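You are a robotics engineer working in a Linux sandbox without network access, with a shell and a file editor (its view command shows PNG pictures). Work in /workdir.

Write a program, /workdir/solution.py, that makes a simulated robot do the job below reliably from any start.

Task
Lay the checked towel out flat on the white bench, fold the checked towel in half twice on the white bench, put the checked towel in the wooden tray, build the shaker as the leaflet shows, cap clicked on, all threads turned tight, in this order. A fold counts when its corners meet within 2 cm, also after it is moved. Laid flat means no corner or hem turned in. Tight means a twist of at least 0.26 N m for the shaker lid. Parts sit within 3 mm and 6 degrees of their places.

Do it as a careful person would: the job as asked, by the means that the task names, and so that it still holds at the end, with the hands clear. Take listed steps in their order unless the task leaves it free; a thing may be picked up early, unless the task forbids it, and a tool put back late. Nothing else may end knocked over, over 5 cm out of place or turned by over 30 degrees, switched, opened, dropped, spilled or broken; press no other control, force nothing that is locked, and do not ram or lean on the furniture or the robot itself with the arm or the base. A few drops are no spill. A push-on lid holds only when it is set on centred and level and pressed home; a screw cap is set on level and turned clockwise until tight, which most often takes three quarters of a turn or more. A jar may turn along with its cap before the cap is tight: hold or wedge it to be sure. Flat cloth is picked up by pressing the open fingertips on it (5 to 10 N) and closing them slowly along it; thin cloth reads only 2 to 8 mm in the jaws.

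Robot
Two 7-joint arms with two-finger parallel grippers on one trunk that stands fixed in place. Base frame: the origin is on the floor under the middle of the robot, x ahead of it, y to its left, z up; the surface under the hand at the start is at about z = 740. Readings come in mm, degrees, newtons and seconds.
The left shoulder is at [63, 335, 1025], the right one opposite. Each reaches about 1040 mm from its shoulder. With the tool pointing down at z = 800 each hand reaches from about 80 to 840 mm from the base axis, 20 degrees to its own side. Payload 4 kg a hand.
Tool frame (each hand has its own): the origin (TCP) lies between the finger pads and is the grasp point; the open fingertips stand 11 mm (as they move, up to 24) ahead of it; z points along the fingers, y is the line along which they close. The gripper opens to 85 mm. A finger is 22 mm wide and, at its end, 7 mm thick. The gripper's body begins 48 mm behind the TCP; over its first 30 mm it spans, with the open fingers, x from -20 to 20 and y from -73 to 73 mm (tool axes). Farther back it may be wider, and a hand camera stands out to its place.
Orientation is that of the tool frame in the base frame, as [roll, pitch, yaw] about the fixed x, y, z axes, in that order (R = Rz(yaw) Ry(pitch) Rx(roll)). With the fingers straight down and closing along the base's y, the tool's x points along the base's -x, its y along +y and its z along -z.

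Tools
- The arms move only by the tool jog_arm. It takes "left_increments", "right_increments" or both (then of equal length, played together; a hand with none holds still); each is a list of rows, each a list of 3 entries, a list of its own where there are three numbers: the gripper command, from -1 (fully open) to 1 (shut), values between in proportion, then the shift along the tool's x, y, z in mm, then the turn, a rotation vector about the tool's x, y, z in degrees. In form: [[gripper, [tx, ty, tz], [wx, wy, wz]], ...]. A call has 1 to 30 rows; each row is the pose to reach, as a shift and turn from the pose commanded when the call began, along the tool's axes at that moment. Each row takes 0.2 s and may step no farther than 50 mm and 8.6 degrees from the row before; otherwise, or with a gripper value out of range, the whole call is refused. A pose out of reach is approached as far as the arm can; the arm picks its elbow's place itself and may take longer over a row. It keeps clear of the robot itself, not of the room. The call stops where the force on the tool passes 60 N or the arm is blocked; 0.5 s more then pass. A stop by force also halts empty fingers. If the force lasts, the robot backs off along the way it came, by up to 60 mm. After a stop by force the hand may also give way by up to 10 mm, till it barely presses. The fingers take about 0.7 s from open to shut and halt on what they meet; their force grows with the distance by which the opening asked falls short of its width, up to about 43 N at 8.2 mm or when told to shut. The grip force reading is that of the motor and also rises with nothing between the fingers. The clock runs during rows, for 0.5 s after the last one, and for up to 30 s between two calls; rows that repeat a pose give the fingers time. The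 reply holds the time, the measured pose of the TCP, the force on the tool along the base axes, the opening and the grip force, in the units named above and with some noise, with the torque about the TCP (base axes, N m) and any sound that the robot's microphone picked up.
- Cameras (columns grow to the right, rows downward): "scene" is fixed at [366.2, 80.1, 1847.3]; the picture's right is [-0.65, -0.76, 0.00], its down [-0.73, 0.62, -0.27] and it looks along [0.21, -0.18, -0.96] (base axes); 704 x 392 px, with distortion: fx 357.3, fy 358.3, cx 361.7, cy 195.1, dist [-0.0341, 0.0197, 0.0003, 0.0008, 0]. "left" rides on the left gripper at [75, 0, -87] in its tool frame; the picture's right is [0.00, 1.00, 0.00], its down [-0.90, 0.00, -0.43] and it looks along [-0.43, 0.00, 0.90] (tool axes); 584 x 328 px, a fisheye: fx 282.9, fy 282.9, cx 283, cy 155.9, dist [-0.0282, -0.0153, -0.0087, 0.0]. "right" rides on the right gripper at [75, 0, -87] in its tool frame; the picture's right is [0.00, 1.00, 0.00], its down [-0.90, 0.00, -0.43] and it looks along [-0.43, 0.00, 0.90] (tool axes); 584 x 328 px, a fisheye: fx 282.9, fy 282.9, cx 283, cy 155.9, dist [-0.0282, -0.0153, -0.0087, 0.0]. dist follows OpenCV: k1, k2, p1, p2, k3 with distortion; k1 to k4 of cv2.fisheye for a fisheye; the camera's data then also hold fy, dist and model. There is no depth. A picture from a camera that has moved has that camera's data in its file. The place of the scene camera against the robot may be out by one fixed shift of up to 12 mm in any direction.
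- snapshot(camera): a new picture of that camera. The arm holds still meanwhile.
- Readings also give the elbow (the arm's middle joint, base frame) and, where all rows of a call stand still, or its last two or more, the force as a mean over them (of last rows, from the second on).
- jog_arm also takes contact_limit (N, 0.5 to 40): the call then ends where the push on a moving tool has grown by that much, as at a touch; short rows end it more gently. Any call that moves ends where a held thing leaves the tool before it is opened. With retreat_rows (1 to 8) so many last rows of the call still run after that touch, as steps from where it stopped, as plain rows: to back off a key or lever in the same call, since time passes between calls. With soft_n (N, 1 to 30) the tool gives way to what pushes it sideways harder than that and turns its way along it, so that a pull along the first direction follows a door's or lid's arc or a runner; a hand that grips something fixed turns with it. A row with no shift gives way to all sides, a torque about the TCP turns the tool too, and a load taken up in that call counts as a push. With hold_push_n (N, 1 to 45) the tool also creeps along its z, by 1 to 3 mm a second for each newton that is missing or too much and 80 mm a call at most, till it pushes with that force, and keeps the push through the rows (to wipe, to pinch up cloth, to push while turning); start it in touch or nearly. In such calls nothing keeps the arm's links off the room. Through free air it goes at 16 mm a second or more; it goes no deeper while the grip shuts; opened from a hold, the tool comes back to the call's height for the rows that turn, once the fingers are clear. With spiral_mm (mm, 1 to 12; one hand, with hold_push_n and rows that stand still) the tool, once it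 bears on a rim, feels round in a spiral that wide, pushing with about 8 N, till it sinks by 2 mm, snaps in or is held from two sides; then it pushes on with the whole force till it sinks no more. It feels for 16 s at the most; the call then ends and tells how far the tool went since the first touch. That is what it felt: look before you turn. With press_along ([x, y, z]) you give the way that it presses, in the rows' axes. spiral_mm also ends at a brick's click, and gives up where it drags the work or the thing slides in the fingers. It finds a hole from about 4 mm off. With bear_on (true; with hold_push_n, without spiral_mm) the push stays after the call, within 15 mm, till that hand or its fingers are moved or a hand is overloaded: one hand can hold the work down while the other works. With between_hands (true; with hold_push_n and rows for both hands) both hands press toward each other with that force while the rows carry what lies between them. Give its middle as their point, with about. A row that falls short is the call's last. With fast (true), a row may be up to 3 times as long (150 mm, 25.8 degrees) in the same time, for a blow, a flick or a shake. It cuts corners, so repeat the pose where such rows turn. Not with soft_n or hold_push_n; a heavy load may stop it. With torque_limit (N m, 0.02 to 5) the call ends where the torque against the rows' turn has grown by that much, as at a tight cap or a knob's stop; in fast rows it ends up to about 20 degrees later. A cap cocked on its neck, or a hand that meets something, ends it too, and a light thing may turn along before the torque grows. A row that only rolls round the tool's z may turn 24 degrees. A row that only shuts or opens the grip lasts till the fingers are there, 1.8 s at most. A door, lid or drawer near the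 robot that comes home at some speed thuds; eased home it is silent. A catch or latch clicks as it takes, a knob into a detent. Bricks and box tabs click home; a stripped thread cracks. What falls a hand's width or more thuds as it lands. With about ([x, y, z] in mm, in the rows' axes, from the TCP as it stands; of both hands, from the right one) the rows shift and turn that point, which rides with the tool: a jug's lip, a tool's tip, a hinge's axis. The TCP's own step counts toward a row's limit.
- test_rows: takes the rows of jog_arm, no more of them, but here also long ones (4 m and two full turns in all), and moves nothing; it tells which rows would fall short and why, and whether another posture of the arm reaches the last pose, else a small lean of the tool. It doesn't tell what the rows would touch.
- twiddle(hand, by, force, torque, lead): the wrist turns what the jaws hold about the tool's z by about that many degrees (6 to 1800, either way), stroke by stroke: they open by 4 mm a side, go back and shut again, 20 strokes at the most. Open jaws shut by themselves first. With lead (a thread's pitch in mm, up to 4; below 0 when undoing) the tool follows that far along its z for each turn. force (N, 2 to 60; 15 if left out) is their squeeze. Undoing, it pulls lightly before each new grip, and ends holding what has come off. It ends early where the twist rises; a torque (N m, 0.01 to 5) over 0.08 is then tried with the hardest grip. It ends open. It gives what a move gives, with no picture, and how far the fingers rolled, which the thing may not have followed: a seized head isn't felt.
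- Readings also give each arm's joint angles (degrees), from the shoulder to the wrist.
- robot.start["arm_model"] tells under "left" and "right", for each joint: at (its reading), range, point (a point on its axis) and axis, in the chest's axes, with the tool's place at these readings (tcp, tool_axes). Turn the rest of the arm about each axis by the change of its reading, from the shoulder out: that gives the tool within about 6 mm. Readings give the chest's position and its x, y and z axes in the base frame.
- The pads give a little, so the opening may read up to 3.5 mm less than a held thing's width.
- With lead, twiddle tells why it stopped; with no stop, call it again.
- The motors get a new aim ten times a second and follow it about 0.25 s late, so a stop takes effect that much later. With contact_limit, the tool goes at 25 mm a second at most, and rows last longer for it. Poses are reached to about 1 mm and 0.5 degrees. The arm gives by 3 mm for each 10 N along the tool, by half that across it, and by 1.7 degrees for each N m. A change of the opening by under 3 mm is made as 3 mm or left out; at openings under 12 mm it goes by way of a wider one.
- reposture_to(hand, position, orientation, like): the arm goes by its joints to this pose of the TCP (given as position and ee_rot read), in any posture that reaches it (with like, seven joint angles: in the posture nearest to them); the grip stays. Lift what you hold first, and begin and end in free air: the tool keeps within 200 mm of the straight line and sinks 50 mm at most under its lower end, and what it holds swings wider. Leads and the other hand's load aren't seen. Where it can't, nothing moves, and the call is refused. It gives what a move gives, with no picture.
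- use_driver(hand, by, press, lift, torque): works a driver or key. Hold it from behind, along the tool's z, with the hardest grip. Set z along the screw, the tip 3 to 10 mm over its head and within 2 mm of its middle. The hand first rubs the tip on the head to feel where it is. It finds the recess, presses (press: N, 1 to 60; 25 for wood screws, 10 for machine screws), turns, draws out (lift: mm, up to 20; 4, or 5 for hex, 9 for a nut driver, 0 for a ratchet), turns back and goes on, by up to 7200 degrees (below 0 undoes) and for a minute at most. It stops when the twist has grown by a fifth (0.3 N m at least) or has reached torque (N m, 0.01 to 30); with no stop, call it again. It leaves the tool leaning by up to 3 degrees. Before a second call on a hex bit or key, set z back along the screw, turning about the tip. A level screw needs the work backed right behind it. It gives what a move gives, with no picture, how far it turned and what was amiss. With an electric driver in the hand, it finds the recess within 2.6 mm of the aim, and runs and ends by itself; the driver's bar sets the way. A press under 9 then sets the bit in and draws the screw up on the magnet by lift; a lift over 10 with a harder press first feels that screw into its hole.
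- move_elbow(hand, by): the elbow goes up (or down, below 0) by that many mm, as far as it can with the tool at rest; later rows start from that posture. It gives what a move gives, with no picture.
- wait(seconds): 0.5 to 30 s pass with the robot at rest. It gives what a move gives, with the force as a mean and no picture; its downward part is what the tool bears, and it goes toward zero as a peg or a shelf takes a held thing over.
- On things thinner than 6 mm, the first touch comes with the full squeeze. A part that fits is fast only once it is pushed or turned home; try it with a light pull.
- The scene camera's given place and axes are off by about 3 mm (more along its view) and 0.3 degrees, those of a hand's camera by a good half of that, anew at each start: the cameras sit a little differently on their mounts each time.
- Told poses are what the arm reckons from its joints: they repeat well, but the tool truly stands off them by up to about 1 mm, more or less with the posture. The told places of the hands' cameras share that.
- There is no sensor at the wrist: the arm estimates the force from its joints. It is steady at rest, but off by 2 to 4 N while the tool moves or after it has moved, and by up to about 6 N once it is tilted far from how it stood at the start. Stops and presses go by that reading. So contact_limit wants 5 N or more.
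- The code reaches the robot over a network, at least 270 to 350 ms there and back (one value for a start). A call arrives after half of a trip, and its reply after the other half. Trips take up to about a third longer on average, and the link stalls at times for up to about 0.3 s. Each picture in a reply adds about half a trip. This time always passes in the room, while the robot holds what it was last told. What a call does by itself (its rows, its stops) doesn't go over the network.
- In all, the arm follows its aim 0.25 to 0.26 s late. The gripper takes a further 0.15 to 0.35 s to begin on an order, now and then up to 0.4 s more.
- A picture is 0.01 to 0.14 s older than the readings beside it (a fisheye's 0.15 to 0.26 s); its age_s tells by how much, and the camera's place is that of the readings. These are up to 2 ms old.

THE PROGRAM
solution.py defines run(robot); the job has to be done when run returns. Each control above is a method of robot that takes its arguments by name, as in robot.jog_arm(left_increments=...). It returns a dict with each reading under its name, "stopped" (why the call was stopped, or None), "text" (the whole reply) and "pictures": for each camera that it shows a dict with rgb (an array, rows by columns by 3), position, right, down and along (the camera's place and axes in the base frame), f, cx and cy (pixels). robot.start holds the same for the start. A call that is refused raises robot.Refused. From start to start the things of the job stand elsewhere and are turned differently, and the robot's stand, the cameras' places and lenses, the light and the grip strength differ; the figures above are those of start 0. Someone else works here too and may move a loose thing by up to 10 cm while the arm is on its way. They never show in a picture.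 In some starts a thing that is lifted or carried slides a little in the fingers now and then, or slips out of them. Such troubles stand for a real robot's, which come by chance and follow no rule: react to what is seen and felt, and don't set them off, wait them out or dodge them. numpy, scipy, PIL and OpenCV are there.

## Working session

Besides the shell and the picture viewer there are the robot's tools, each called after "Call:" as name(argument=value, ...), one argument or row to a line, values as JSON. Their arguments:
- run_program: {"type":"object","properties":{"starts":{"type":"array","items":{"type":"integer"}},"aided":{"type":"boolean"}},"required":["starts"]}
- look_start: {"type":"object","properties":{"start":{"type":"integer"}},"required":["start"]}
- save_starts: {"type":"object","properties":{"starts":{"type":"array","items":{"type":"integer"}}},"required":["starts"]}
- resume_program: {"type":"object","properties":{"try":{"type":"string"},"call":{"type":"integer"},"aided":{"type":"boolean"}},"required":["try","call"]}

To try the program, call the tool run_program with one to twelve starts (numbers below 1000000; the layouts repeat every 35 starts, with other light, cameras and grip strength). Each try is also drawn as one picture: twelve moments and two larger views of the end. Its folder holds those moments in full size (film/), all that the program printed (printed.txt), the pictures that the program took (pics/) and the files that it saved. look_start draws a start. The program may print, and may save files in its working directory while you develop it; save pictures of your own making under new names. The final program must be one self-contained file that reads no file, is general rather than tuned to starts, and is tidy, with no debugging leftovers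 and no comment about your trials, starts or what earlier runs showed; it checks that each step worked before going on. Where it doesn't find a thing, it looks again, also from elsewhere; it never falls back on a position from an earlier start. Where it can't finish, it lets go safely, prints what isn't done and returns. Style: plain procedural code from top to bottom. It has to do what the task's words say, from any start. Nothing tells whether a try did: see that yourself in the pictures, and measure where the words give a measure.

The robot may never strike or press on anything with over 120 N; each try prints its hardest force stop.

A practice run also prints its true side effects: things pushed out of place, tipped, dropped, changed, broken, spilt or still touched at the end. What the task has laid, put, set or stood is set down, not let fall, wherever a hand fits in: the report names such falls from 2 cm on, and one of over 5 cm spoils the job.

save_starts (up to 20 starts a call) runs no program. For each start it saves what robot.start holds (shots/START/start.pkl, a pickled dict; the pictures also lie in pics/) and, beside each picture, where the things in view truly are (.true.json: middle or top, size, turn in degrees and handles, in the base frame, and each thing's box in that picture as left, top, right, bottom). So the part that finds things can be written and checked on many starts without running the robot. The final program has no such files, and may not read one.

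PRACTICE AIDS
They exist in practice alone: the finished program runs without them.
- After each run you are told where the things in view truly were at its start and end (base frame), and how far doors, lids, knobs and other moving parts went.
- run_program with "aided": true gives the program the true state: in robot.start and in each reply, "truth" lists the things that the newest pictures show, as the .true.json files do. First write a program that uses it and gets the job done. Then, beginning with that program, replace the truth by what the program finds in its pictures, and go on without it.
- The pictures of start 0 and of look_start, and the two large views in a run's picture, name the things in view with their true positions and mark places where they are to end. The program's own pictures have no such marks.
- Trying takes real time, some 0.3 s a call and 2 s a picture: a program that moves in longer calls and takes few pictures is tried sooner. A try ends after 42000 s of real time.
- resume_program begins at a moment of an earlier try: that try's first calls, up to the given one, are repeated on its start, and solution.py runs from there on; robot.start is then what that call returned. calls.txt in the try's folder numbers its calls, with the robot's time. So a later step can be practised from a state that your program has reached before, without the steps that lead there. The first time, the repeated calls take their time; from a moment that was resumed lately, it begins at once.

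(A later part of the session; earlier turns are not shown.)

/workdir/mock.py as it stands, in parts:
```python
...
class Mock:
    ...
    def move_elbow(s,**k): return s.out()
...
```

```bash
cd /workdir; grep -l "move_elbow" runs/*/calls.txt | tail -40 | tr '\n' ' '; echo; for d in $(grep -l "move_elbow" runs/*/calls.txt | tail -14); do dd=$(dirname $d); echo $dd; grep -h -m2 "move_elbow" $dd/*.txt | cut -c1-330; done; python3 - <<'E'
import pickle
for s in (1168,1170):
    d=pickle.load(open(f'shots/{s}/start.pkl','rb'))
    print(s,{k:d[k] for k in d if any(w in k for w in('position','elbow','angles','rot'))})
E
sed -n 1,80p src/z_dev.py
```

```text
runs/032_start25/calls.txt runs/032_start30/calls.txt runs/032_start9/calls.txt runs/034_start25/calls.txt runs/034_start30/calls.txt runs/034_start9/calls.txt runs/035_start1041/calls.txt runs/039_start1028/calls.txt runs/040_start1022/calls.txt runs/040_start1029/calls.txt runs/040_start1030/calls.txt runs/040_start1040/calls.txt runs/041_start9/calls.txt runs/043_start1076/calls.txt runs/044_start1104/calls.txt runs/044_start1115/calls.txt runs/045_start9/calls.txt runs/046_start9/calls.txt runs/047_start30/calls.txt runs/047_start5/calls.txt runs/048_start24/calls.txt runs/048_start5/calls.txt runs/048_start9/calls.txt runs/049_start1030/calls.txt runs/049_start1040/calls.txt runs/049_start1076/calls.txt runs/049_start5/calls.txt runs/050_start1030/calls.txt runs/050_start1076/calls.txt runs/050_start5/calls.txt runs/051_start1122/calls.txt runs/051_start1123/calls.txt runs/052_start1141/calls.txt runs/053_start1144/calls.txt runs/053_start1146/calls.txt runs/053_start1150/calls.txt runs/054_start1158/calls.txt runs/055_start1168/calls.txt runs/055_start1170/calls.txt runs/055_start1177/calls.txt 
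runs/049_start5
1 1.9 s move_elbow
runs/050_start1030
1 1.9 s move_elbow
runs/050_start1076
1 1.9 s move_elbow
runs/050_start5
1 1.9 s move_elbow
runs/051_start1122
1 2.0 s move_elbow
runs/051_start1123
1 3.0 s move_elbow
runs/052_start1141
1 2.1 s move_elbow
runs/053_start1144
1 2.1 s move_elbow
runs/053_start1146
1 2.4 s move_elbow
runs/053_start1150
1 2.6 s move_elbow
runs/054_start1158
1 1.8 s move_elbow
runs/055_start1168
1 1.2 s move_elbow
runs/055_start1170
1 2.4 s move_elbow
runs/055_start1177
1 3.0 s move_elbow
1168 {'left_position': [456.4, 57.3, 1153.2], 'left_ee_rot': [-180.0, 0.0, 180.0], 'left_joint angles': [30.3, 24.4, -7.5, 55.9, 3.1, 99.9, 143.4], 'left_elbow': [211.9, 247.0, 1408.0], 'right_position': [384.3, -252.9, 1140.5], 'right_ee_rot': [-180.0, 0.0, 179.9], 'right_joint angles': [127.7, -33.1, 70.6, 88.0, 31.8, 102.1, 126.8], 'right_elbow': [205.0, -502.0, 1380.8], 'chest position': [-0.1, -0.1, 1024.9]}
1170 {'left_position': [456.3, 55.1, 1153.3], 'left_ee_rot': [-179.9, 0.1, -180.0], 'left_joint angles': [31.6, 24.4, -5.5, 55.8, 2.3, 99.8, 143.7], 'left_elbow': [210.1, 244.0, 1408.0], 'right_position': [376.8, -846.3, 1022.5], 'right_ee_rot': [-180.0, 0.0, -180.0], 'right_joint angles': [-37.9, 51.6, 64.2, 46.9, -45.8, 100.1, -100.1], 'right_elbow': [317.0, -541.9, 1281.9], 'chest position': [0.1, 0.2, 1024.8]}


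import time, traceback
LOG = open("log.txt", "w")
DEV = dict(n=0, pics=0, tag="", t0=time.time())
SHORT = {"wire mixing ball": "ball", "strainer": "strainer", "carry ring": "ring", "shaker lid": "lid", "spout cap": "cap", "shaker bottle": "bottle"}


class Cap(BaseException):
    pass


def log(*a):
    print(*a, file=LOG, flush=True)


def log_reply(control, arguments, reply):
    DEV["n"] += 1
    if reply["t"] > CAP:
        raise Cap()
    who = [f.name for f in traceback.extract_stack()[:-2] if f.name not in ("play", "move", "call")][-2:]
    for h in HANDS:
        if arguments.get("hand") == h or h + "_increments" in arguments:
            log(DEV["n"], "t", reply["t"], h[0], reply[h + "_position"], [round(v) for v in reply[h + "_ee_rot"]], "F", reply[h + "_force"], "gap", reply[h + "_finger_gap"], reply[h + "_finger_force"], "q", [round(v) for v in reply[h + "_joint angles"]], "el", [round(v) for v in reply[h + "_elbow"]], "/".join(who), reply["stopped"] or "")
    for text in reply["text"].split("\n"):
        if text and not text.startswith(("t:", "left_", "right_", "chest", "left joints allow", "right joints allow", "hardest", "stops so far", "stopped")):
            log("    !!", text)


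def mark(tag):
    DEV["tag"] = tag


def log_snap(hand, reply):
    DEV["n"] += 1
    log(DEV["n"], "snap", hand, gap(hand), DEV["tag"])
    for t in reply.get("truth", []):
        if t["name"] == "checked towel":
            log("   TW", DEV["tag"], DEV["n"], [[int(a) for a in c] for c in t["own_corners"]], t["lies_open"], t["top_z"])
        elif t["name"] in SHORT:
            log("   AT", SHORT[t["name"]], t["centre"], t["tilt"], t["yaw"], t["foot_top_z"])
        elif t["name"] == "shaker leaflet":
            log("   LF", t["centre"], t["yaw"], t["tilt"])
        elif t["name"] == "linen tray":
            log("   TR", t["top"], t["yaw"] + 90)


def tw(tag, hand):
    mark(tag)
    snap(hand)
    mark("")


def which(robot):
    st = robot.start
    v = np.array(st["left_position"][:2] + st["right_position"][:2] + list(st["pictures"]["scene"]["position"]) + list(st["pictures"]["right"]["position"]) + list(st["pictures"]["left"]["position"]))
    s = min(TAB, key=lambda s: np.linalg.norm(np.array(TAB[s]) - v))
    return s if np.linalg.norm(np.array(TAB[s]) - v) < 2 else None


def dump_towel():
    p = np.array([scene["edge"] + 200, scene["middle"][1] - 280, 1000])
    rise(); swing("right", p, lean("right", p, 0))
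    p = np.r_[scene["middle"] + [0, 100], 1000]
    move("left", np.r_[max(pos("left")[0], 380), pos("left")[1], 960]); swing("left", p, lean("left", p, -90)); jaws("left", 85)
    outline = towel_outline([snap("left")], scene["middle"], 330)
    if outline is not None and outline.mean(0)[1] < tray_rim(0, 500):
        c = outline[np.linalg.norm(outline - outline.mean(0), axis=1).argmin()]
        pinch({"left": (c, -90)}, 60)
        sweep({"left": np.r_[c, 1130]}, 9)
        sweep({"left": np.r_[scene["tray"][0] + [0, 60], 1130]}, 9)
        sweep({"left": np.r_[scene["tray"][0] + [0, 40], 830]}, 8)
        let_go(["left"], 50, 160)


def trials(name, offsets):
    grip = None
    for off in offsets:
        if grip is None:
            grip = grasp(name)
```

```bash
cd /workdir; cat build.py; cat src/variants.py | head -60; sed -n 80,200p src/z_dev.py
```

```text
import sys,re
src=''.join(open('/workdir/src/'+f).read() for f in('a_motion.py','b_eyes.py','c_towel.py','d_shaker.py'))
if sys.argv[1]=='dev':
    src+=open('/workdir/src/z_dev.py').read()+'\n\n'+open('/workdir/which.py').readline()+open('/workdir/src/variants.py').read()
else:
    src=''.join(l for l in src.splitlines(True) if not l.rstrip().endswith('#dev'))
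open(sys.argv[2] if len(sys.argv)>2 else '/workdir/solution.py','w').write(src)
CAP = 1e9
TOWEL_ONLY = False
VARIANTS = {}
            grip = grasp(name)
            if not bring(name, grip, scene["work"]):
                grip = None
                continue
        work = scene["work"]
        scene["work"] = work + off
        ok = seat(name, grip)
        scene["work"] = work
        log("    >> TRIAL", name, off, ok)
        if ok:
            z = TOP + SEATS[name][0] + grip[2] + 0.3
            play({"right": [(np.r_[work + grip[:2], z], rot("right"), 72)] * 4 + [(np.r_[work + grip[:2], z], rot("right"), 0)] * 5})
            if off is offsets[-1]:
                jaws("right", 72); rise(); del loose[name]
                return
            move("right", pos("right") + 45 * UP, step=10)
        else:
            rise(TOP + 190 + grip[2])
            set_down(name, grip, side_place())
            grip = None


def trial_run(v):
    stand_bottle()
    fit("strainer", set_on)
    true_up_camera()
    for name in ("ring", "lid"):
        if v.get(name):
            trials(name, v[name])


def cap_trial():
    stand_bottle()
    for k in range(CAPS):
        grip = grasp("cap")
        log("    >> TILT", scene["tilt"])
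        tip_over(grip)
    locate("cap")


FORCE = PEEK = False
STOP_L1 = -1


def dev_run(steps):
    s = which(now["robot"])
    v = VARIANTS.get(s, {})
    globals().update(v)
    log("    >> variant", s, v)
    try:
        try:
            if v.get("SKIP"):
                make_room(find_scene())
                raise Trouble("skipped")
            for name, step in steps[:4]:
                log("    >> STEP", name, now["reply"]["t"])
                step()
        except Trouble as e:
            log("    !! TROUBLE", e, [f.name for f in traceback.extract_tb(e.__traceback__)])
            print("TROUBLE", e)
            if not v.get("SKIP"):
                tw("trouble", "left"); snap("right")
                let_go_safely()
            if not TOWEL_ONLY:
                dump_towel()
        if not TOWEL_ONLY:
            log("    >> STEP shaker", now["reply"]["t"])
            cap_trial() if v.get("CAPS") else trial_run(v) if v.get("ring") or v.get("lid") else build_shaker()
        log("    >> STEP end", now["reply"]["t"])
    except Cap:
        log("    !! CAP")
    except Exception as e:
        log("    !! EXC", traceback.format_exc())
        print("EXC", traceback.format_exc().split("\n")[-2][:100])
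        let_go_safely()
```

```bash
cd /workdir; cat > solution.py <<'E'
def run(robot):
    print({k: robot.start[k] for k in ("right_position", "right_elbow", "right_joint angles")})
    for by in (120, 120):
        r = robot.move_elbow(hand="right", by=by)
        print(r["text"])
E
python3 - <<'E'
import pickle,glob,numpy as np
for f in sorted(glob.glob('/workdir/shots/*/start.pkl'),key=lambda s:int(s.split('/')[-2])):
    d=pickle.load(open(f,'rb'))
    print(f.split('/')[-2],d['right_position'],d['right_elbow'],[round(a) for a in d['right_joint angles']],'|',d['left_position'],d['left_elbow'])
E
```

```text
0 [462.7, -285.5, 1082.9] [174.1, -407.0, 1422.1] [-31, 20, -53, 84, 16, 84, 158] | [456.6, 58.6, 1140.6] [210.9, 250.8, 1410.1]
1 [459.0, -291.3, 1103.2] [180.0, -437.9, 1413.0] [-39, 23, -67, 81, 22, 89, 153] | [360.8, 107.8, 1147.9] [116.1, 304.1, 1440.8]
2 [392.2, -376.8, 1137.0] [130.9, -202.8, 1420.0] [66, 19, 102, 88, -19, 95, -145] | [454.6, 67.7, 1081.9] [218.8, 273.9, 1411.0]
3 [439.6, -319.6, 1134.9] [149.9, -441.9, 1420.2] [-47, 21, -72, 79, 20, 94, 158] | [458.6, 39.6, 1154.1] [215.8, 229.9, 1403.1]
4 [463.6, -282.9, 1099.6] [188.1, -435.2, 1412.0] [-36, 24, -66, 81, 22, 89, 152] | [455.9, 58.0, 1153.7] [217.1, 254.8, 1408.1]
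5 [416.2, -349.8, 1108.5] [153.1, -519.1, 1389.1] [113, -31, 80, 90, 30, 95, 148] | [455.3, 66.7, 1058.8] [225.1, 278.0, 1407.9]
6 [380.6, -258.3, 1116.5] [109.2, -415.9, 1434.0] [-54, 14, -83, 90, 14, 88, 151] | [371.1, 60.4, 1151.1] [158.1, 290.0, 1431.9]
7 [442.4, -316.3, 1120.1] [148.9, -202.0, 1415.8] [59, 21, 83, 84, -21, 93, -158] | [539.9, 61.0, 1084.1] [290.9, 251.0, 1368.0]
8 [473.4, -378.0, 1080.8] [189.1, -245.9, 1416.8] [36, 21, 62, 85, -18, 86, -154] | [372.3, 54.1, 1137.2] [213.1, 324.1, 1417.0]
9 [411.7, -355.3, 1148.4] [165.9, -533.9, 1377.0] [115, -34, 74, 84, 34, 104, 145] | [542.5, -32.1, 1079.3] [304.1, 163.1, 1324.0]
10 [421.6, -343.3, 1113.0] [130.0, -224.0, 1425.9] [62, 17, 85, 89, -16, 90, -157] | [580.1, 34.1, 1056.0] [326.0, 215.0, 1329.8]
11 [431.4, -455.2, 1052.3] [171.9, -291.2, 1428.9] [23, 16, 55, 93, -13, 78, -146] | [458.8, -29.2, 1153.1] [236.1, 174.0, 1374.0]
12 [463.6, -283.4, 1089.2] [189.9, -437.9, 1410.9] [-37, 24, -66, 82, 22, 87, 152] | [445.0, 115.5, 1075.4] [202.0, 311.9, 1420.9]
13 [402.3, -365.6, 1145.0] [115.2, -237.9, 1432.0] [65, 14, 91, 86, -14, 94, -155] | [449.1, 102.0, 1077.1] [205.1, 298.1, 1418.9]
14 [384.8, -251.4, 1146.6] [87.9, -356.2, 1444.1] [-32, 6, -50, 84, 4, 92, 162] | [448.7, 101.7, 1081.1] [205.1, 298.0, 1418.9]
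15 [454.8, -297.4, 1103.7] [160.8, -411.0, 1425.0] [-35, 19, -56, 82, 15, 87, 160] | [541.8, 42.8, 1091.2] [292.2, 230.9, 1361.1]
16 [430.2, -456.0, 1116.6] [171.1, -277.1, 1426.9] [30, 16, 66, 83, -15, 90, -144] | [460.3, 0.5, 1153.5] [225.9, 197.1, 1388.1]
17 [458.7, -464.8, 1119.4] [201.0, -286.0, 1418.9] [21, 20, 59, 77, -17, 92, -144] | [457.9, -32.6, 1152.3] [244.0, 178.0, 1372.0]
18 [472.4, -331.3, 1086.2] [178.0, -220.9, 1413.8] [46, 22, 68, 85, -20, 87, -158] | [441.3, 132.3, 1114.5] [194.0, 326.9, 1423.9]
19 [403.3, -422.3, 1095.6] [122.1, -285.1, 1439.1] [43, 10, 70, 93, -9, 84, -153] | [539.4, 65.8, 1078.6] [289.0, 255.0, 1369.9]
20 [459.7, -378.3, 1087.5] [171.9, -254.0, 1423.1] [38, 18, 63, 86, -16, 86, -155] | [459.1, -22.4, 1153.4] [241.1, 187.0, 1376.9]
21 [469.9, -414.9, 1044.3] [226.0, -221.0, 1396.0] [36, 27, 74, 90, -26, 83, -140] | [456.7, 48.9, 1153.8] [227.0, 255.9, 1404.1]
22 [482.6, -398.0, 1077.5] [204.0, -254.0, 1413.1] [31, 22, 60, 83, -19, 86, -152] | [369.5, 65.9, 1135.7] [128.0, 267.2, 1434.8]
23 [427.7, -458.0, 1140.6] [161.9, -289.9, 1430.8] [26, 14, 61, 79, -12, 94, -146] | [459.9, 0.7, 1140.8] [238.8, 215.9, 1388.0]
24 [429.7, -333.5, 1134.7] [175.0, -510.1, 1386.9] [120, -31, 81, 84, 32, 100, 146] | [538.7, 71.8, 1085.7] [287.1, 259.1, 1372.2]
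25 [375.3, -266.1, 1125.6] [158.0, -492.2, 1401.1] [118, -28, 73, 92, 26, 96, 135] | [457.2, 54.5, 1153.6] [213.9, 247.0, 1408.0]
26 [448.1, -307.7, 1071.5] [184.1, -477.9, 1399.1] [-47, 28, -78, 88, 28, 86, 148] | [459.3, 19.1, 1153.7] [225.1, 218.0, 1395.1]
27 [460.0, -289.3, 1062.6] [166.0, -388.1, 1428.1] [-25, 17, -42, 88, 11, 79, 163] | [436.9, 143.4, 1116.2] [178.0, 322.0, 1429.1]
28 [433.2, -327.5, 1111.9] [152.9, -186.2, 1409.2] [61, 23, 90, 87, -23, 93, -152] | [458.7, 33.1, 1151.7] [235.0, 246.0, 1397.9]
29 [474.8, -264.4, 1061.8] [189.1, -383.0, 1421.9] [-20, 20, -40, 84, 13, 80, 159] | [434.0, 151.6, 1137.5] [169.9, 323.0, 1431.1]
30 [440.1, -319.2, 1109.7] [186.8, -503.1, 1386.9] [-51, 32, -89, 83, 32, 95, 145] | [452.0, 81.3, 1117.0] [208.1, 279.0, 1415.0]
31 [440.3, -318.6, 1077.1] [152.0, -440.1, 1420.0] [-46, 21, -67, 89, 19, 83, 158] | [459.7, 22.2, 1153.2] [223.1, 218.0, 1396.1]
32 [486.5, -312.5, 1065.4] [195.1, -199.2, 1402.0] [47, 26, 70, 85, -24, 86, -158] | [444.9, 116.5, 1063.8] [208.1, 317.9, 1419.0]
33 [455.4, -431.2, 1112.6] [197.0, -252.1, 1415.0] [33, 21, 71, 81, -20, 92, -144] | [374.1, 32.1, 1044.2] [178.0, 268.0, 1424.1]
34 [481.0, -252.3, 1060.7] [199.2, -382.0, 1417.7] [-18, 21, -41, 83, 14, 81, 156] | [438.4, 138.8, 1045.7] [195.0, 326.0, 1422.9]
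36 [460.0, -289.4, 1065.9] [173.1, -409.2, 1421.9] [-32, 20, -52, 87, 16, 81, 158] | [449.3, 98.1, 1052.5] [211.0, 297.2, 1415.9]
37 [475.7, -524.6, 1059.8] [232.0, -328.9, 1408.9] [3, 24, 43, 80, -16, 83, -140] | [460.3, -10.5, 1153.4] [245.1, 204.0, 1381.2]
48 [440.6, -319.0, 1120.9] [216.9, -528.9, 1360.9] [126, -38, 78, 84, 38, 102, 138] | [540.6, 58.3, 1083.1] [289.9, 248.0, 1366.8]
71 [497.6, -381.9, 1080.1] [216.0, -242.8, 1405.9] [32, 24, 61, 80, -21, 87, -153] | [454.7, 69.6, 1051.1] [218.9, 272.1, 1410.0]
72 [408.8, -358.3, 1113.9] [160.2, -544.1, 1372.9] [113, -35, 74, 90, 34, 98, 144] | [457.4, 45.9, 1150.1] [222.1, 247.2, 1403.8]
83 [455.4, -297.4, 1102.4] [209.0, -491.0, 1384.1] [-44, 32, -85, 82, 32, 94, 143] | [452.1, 84.0, 1109.0] [207.9, 283.0, 1415.9]
106 [396.0, -234.2, 1104.7] [142.1, -420.1, 1428.0] [-43, 18, -77, 89, 17, 87, 145] | [452.9, 77.6, 1122.2] [212.1, 278.0, 1414.1]
107 [415.8, -350.2, 1104.9] [172.0, -544.0, 1369.2] [115, -36, 76, 91, 35, 98, 142] | [538.3, 73.5, 1064.2] [292.0, 269.8, 1369.9]
118 [439.0, -320.0, 1052.5] [205.0, -530.9, 1365.0] [123, -37, 85, 96, 36, 89, 139] | [541.7, 38.2, 1099.1] [297.9, 230.0, 1357.1]
141 [452.7, -299.7, 1071.3] [162.9, -413.1, 1424.9] [-35, 19, -55, 87, 16, 82, 160] | [453.7, 73.3, 1054.3] [218.0, 275.9, 1410.8]
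142 [454.0, -467.7, 1106.6] [196.0, -287.0, 1421.1] [21, 19, 58, 80, -16, 90, -144] | [541.1, 51.0, 1095.7] [289.1, 233.9, 1364.9]
153 [447.0, -309.6, 1123.0] [198.0, -496.0, 1386.0] [-47, 32, -88, 80, 32, 98, 144] | [540.7, 56.0, 1093.4] [288.7, 240.9, 1366.9]
188 [457.6, -293.6, 1071.1] [214.1, -491.9, 1382.2] [-44, 33, -82, 86, 32, 89, 142] | [448.4, 99.7, 1117.9] [202.0, 294.8, 1418.9]
223 [387.7, -247.7, 1112.5] [147.0, -452.1, 1417.9] [-50, 22, -89, 89, 22, 90, 141] | [538.5, 73.3, 1063.7] [295.1, 273.1, 1369.0]
1023 [463.4, -284.0, 1078.1] [189.0, -437.2, 1411.0] [-37, 24, -65, 84, 22, 85, 152] | [443.7, 120.8, 1068.5] [204.9, 321.0, 1420.2]
1034 [395.2, -373.0, 1150.6] [114.0, -235.1, 1431.0] [67, 14, 95, 86, -14, 96, -153] | [457.6, 41.9, 1145.5] [214.9, 234.7, 1403.9]
1035 [438.4, -449.0, 1071.8] [170.0, -290.2, 1429.1] [24, 15, 54, 90, -13, 81, -148] | [459.7, 14.9, 1153.6] [229.0, 217.9, 1393.0]
1041 [423.6, -340.3, 1137.5] [146.0, -482.9, 1408.2] [-57, 25, -86, 81, 26, 97, 154] | [369.2, 73.1, 1137.9] [128.0, 275.0, 1435.9]
1045 [508.8, -444.7, 1061.9] [255.1, -258.9, 1391.1] [22, 29, 61, 79, -25, 87, -143] | [452.4, 82.6, 1060.5] [211.0, 278.9, 1414.0]
1046 [497.1, -428.0, 1065.9] [244.1, -241.0, 1392.1] [28, 28, 68, 81, -26, 87, -142] | [454.9, 68.3, 1055.2] [218.8, 271.0, 1410.0]
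1048 [440.4, -479.9, 1140.1] [185.0, -296.9, 1425.1] [18, 17, 58, 76, -14, 95, -143] | [540.0, 62.3, 1063.1] [293.0, 256.1, 1367.1]
1049 [388.7, -246.0, 1130.4] [96.1, -363.0, 1443.1] [-33, 7, -53, 86, 6, 89, 159] | [426.8, 171.2, 1146.9] [168.0, 349.0, 1431.0]
1168 [384.3, -252.9, 1140.5] [205.0, -502.0, 1380.8] [128, -33, 71, 88, 32, 102, 127] | [456.4, 57.3, 1153.2] [211.9, 247.0, 1408.0]
1170 [376.8, -846.3, 1022.5] [317.0, -541.9, 1281.9] [-38, 52, 64, 47, -46, 100, -100] | [456.3, 55.1, 1153.3] [210.1, 244.0, 1408.0]
```

Call:
run_program(
  starts=[1168,1170],
  aided=true,
)

```text
start 1168: the program ran to its end; ended at 3 s after 2 calls; force stops 0; side effects: none; picture: runs/057_start1168/film.png
truly, at the start (base frame, mm): checked towel middle [504.0, -120.0, 743.0], its own corners [[297.0, 43.0, 744.0], [536.0, -129.0, 743.0], [673.0, -298.0, 741.0], [438.0, -103.0, 742.0]], 57% lying open; white bench top [630.0, 210.0, 740.0], turned -90.0 degrees; linen tray top [523.0, 216.0, 746.0], turned -93.0 degrees; shaker bottle middle [707.0, -437.0, 769.0], turned 82.0 degrees; wire mixing ball middle [370.0, -318.0, 768.0], turned -90.0 degrees; strainer middle [630.0, -366.0, 759.0], turned 91.0 degrees; carry ring middle [458.0, -402.0, 752.0], turned -90.0 degrees; shaker lid middle [362.0, -402.0, 767.0], turned -90.0 degrees; spout cap middle [296.0, -473.0, 750.0], turned -153.0 degrees; grey draining board middle [460.0, -360.0, 746.0], turned -90.0 degrees; wooden tray middle [523.0, 216.0, 752.0], turned -93.0 degrees
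truly, at the end (base frame, mm): checked towel middle [504.0, -120.0, 743.0], its own corners [[297.0, 43.0, 744.0], [536.0, -129.0, 743.0], [673.0, -298.0, 741.0], [438.0, -103.0, 742.0]], 57% lying open; white bench top [630.0, 210.0, 740.0], turned -90.0 degrees; linen tray top [523.0, 216.0, 746.0], turned -93.0 degrees; shaker bottle middle [707.0, -437.0, 769.0], turned 82.0 degrees; wire mixing ball middle [370.0, -318.0, 768.0], turned -90.0 degrees; strainer middle [630.0, -366.0, 759.0], turned 91.0 degrees; carry ring middle [458.0, -402.0, 752.0], turned -90.0 degrees; shaker lid middle [362.0, -402.0, 767.0], turned -90.0 degrees; spout cap middle [296.0, -473.0, 750.0], turned -153.0 degrees; grey draining board middle [460.0, -360.0, 746.0], turned -90.0 degrees; wooden tray middle [523.0, 216.0, 752.0], turned -93.0 degrees
{'right_position': [384.3, -252.9, 1140.5], 'right_elbow': [205.0, -502.0, 1380.8], 'right_joint angles': [127.7, -33.1, 70.6, 88.0, 31.8, 102.1, 126.8]}
t: 1.2
left_position: [456.7, 57.6, 1153.0]
left_ee_rot: [-180.0, -0.1, 180.0]
left_force: [0.2, -0.8, 1.6]
left_moment: [0.14, 0.05, 0.03]
left_finger_gap: 85.2
left_finger_force: 0.0
left_joint angles: [30.3, 24.4, -7.5, 55.9, 3.1, 99.9, 143.4]
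left_elbow: [211.9, 247.0, 1408.0]
right_position: [384.0, -252.3, 1140.8]
right_ee_rot: [-179.9, 0.0, 179.9]
right_force: [0.3, -0.5, -0.1]
right_moment: [-0.01, 0.09, 0.01]
right_finger_gap: 85.2
right_finger_force: 0.0
right_joint angles: [125.2, -29.5, 73.5, 88.1, 28.6, 99.7, 131.1]
right_elbow: [185.1, -489.1, 1394.1]
right hand out of reach, approached as far as the arm can: row 1
the right forearm leant on something, up to 19 N
chest position: [0.1, 0.2, 1024.9]
chest axes: [[1.0, 0.0, -0.0002], [0.0, 1.0, -0.0003], [0.0002, 0.0003, 1.0]]
stops so far: 1
stopped (right hand): the arm was blocked; the commanded pose is now the measured one
t: 3.3
left_position: [456.5, 57.3, 1153.1]
left_ee_rot: [-180.0, 0.0, 180.0]
left_force: [0.3, -0.4, 0.2]
left_moment: [0.01, 0.1, 0.06]
left_finger_gap: 85.2
left_finger_force: 0.0
left_joint angles: [30.3, 24.4, -7.5, 55.9, 3.1, 99.9, 143.4]
left_elbow: [211.9, 247.0, 1408.0]
right_position: [383.9, -252.6, 1140.7]
right_ee_rot: [-180.0, 0.0, 179.9]
right_force: [-0.8, -0.5, 0.6]
right_moment: [0.08, -0.13, 0.05]
right_finger_gap: 85.2
right_finger_force: 0.1
right_joint angles: [115.2, -8.7, 92.9, 88.2, 8.7, 91.4, 157.8]
right_elbow: [95.2, -376.9, 1442.1]
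right hand out of reach, approached as far as the arm can: row 1
the right forearm leant on something, up to 14 N
chest position: [-0.1, -0.1, 1024.9]
chest axes: [[1.0, 0.0, 0.0], [0.0, 1.0, 0.0], [0.0, 0.0, 1.0]]
stops so far: 1

start 1170: the program ran to its end; ended at 4 s after 2 calls; force stops 0; side effects: none; picture: runs/057_start1170/film.png
truly, at the start (base frame, mm): checked towel middle [604.0, -170.0, 743.0], its own corners [[397.0, -7.0, 744.0], [636.0, -179.0, 743.0], [773.0, -348.0, 741.0], [538.0, -153.0, 742.0]], 57% lying open; white bench top [730.0, 160.0, 740.0], turned -90.0 degrees; linen tray top [640.0, 185.0, 746.0], turned -77.0 degrees; shaker bottle middle [650.0, -448.0, 823.0], turned -90.0 degrees; wire mixing ball middle [756.0, -411.0, 759.0], turned -92.0 degrees; strainer middle [560.0, -368.0, 767.0], turned -90.0 degrees; carry ring middle [558.0, -452.0, 752.0], turned -90.0 degrees; shaker lid middle [444.0, -499.0, 764.0], turned -94.0 degrees; spout cap middle [645.0, -368.0, 758.0], turned -90.0 degrees
truly, at the end (base frame, mm): checked towel middle [604.0, -170.0, 743.0], its own corners [[397.0, -7.0, 744.0], [636.0, -179.0, 743.0], [773.0, -348.0, 741.0], [538.0, -153.0, 742.0]], 57% lying open; white bench top [730.0, 160.0, 740.0], turned -90.0 degrees; linen tray top [640.0, 185.0, 746.0], turned -77.0 degrees; shaker bottle middle [650.0, -448.0, 823.0], turned -90.0 degrees; wire mixing ball middle [756.0, -411.0, 759.0], turned -92.0 degrees; strainer middle [560.0, -368.0, 767.0], turned -90.0 degrees; carry ring middle [558.0, -452.0, 752.0], turned -90.0 degrees; shaker lid middle [444.0, -499.0, 764.0], turned -94.0 degrees; spout cap middle [645.0, -368.0, 758.0], turned -90.0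 degrees
{'right_position': [376.8, -846.3, 1022.5], 'right_elbow': [317.0, -541.9, 1281.9], 'right_joint angles': [-37.9, 51.6, 64.2, 46.9, -45.8, 100.1, -100.1]}
t: 2.4
left_position: [456.3, 55.2, 1153.3]
left_ee_rot: [-179.9, 0.1, -180.0]
left_force: [-1.0, 0.9, 0.7]
left_moment: [-0.13, -0.2, -0.06]
left_finger_gap: 85.1
left_finger_force: 0.0
left_joint angles: [31.6, 24.4, -5.5, 55.8, 2.3, 99.8, 143.7]
left_elbow: [210.1, 244.0, 1408.0]
right_position: [395.4, -828.7, 1018.4]
right_ee_rot: [179.8, -0.4, -178.5]
right_force: [-0.4, -0.3, -1.0]
right_moment: [0.05, 0.04, 0.08]
right_finger_gap: 85.1
right_finger_force: 0.1
right_joint angles: [-38.6, 47.4, 48.5, 48.6, -33.3, 94.9, -105.5]
right_elbow: [300.0, -530.9, 1306.1]
right hand out of reach, approached as far as the arm can: row 1
the right upper arm leant on something, up to 59 N
chest position: [0.1, 0.2, 1024.8]
chest axes: [[1.0, 0.0, 0.0], [0.0, 1.0, 0.0], [0.0, 0.0, 1.0]]
hardest press of base, trunk or arm so far: 55 N
stops so far: 1
stopped (right hand): the arm was blocked (upper arm on something outside); the commanded pose is now the measured one
t: 3.7
left_position: [456.4, 55.0, 1153.2]
left_ee_rot: [-179.9, 0.1, -180.0]
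left_force: [-1.1, 0.9, 0.7]
left_moment: [-0.13, -0.32, -0.1]
left_finger_gap: 85.1
left_finger_force: 0.2
left_joint angles: [31.6, 24.4, -5.5, 55.8, 2.3, 99.8, 143.7]
left_elbow: [210.1, 244.0, 1408.0]
right_position: [395.3, -828.3, 1017.5]
right_ee_rot: [179.8, -0.3, -178.5]
right_force: [0.8, 0.0, -0.7]
right_moment: [0.02, 0.26, 0.05]
right_finger_gap: 85.1
right_finger_force: 0.0
right_joint angles: [-40.1, 46.4, 43.4, 48.7, -29.7, 93.7, -107.2]
right_elbow: [290.8, -534.1, 1312.0]
right hand out of reach, approached as far as the arm can: row 1
the right upper arm leant on something, up to 25 N
chest position: [0.1, 0.2, 1024.8]
chest axes: [[1.0, 0.0, -0.0001], [0.0, 1.0, 0.0], [0.0001, 0.0, 1.0]]
hardest press of base, trunk or arm so far: 55 N
stops so far: 2
stopped (right hand): the arm was blocked (upper arm on something outside); the commanded pose is now the measured one
```

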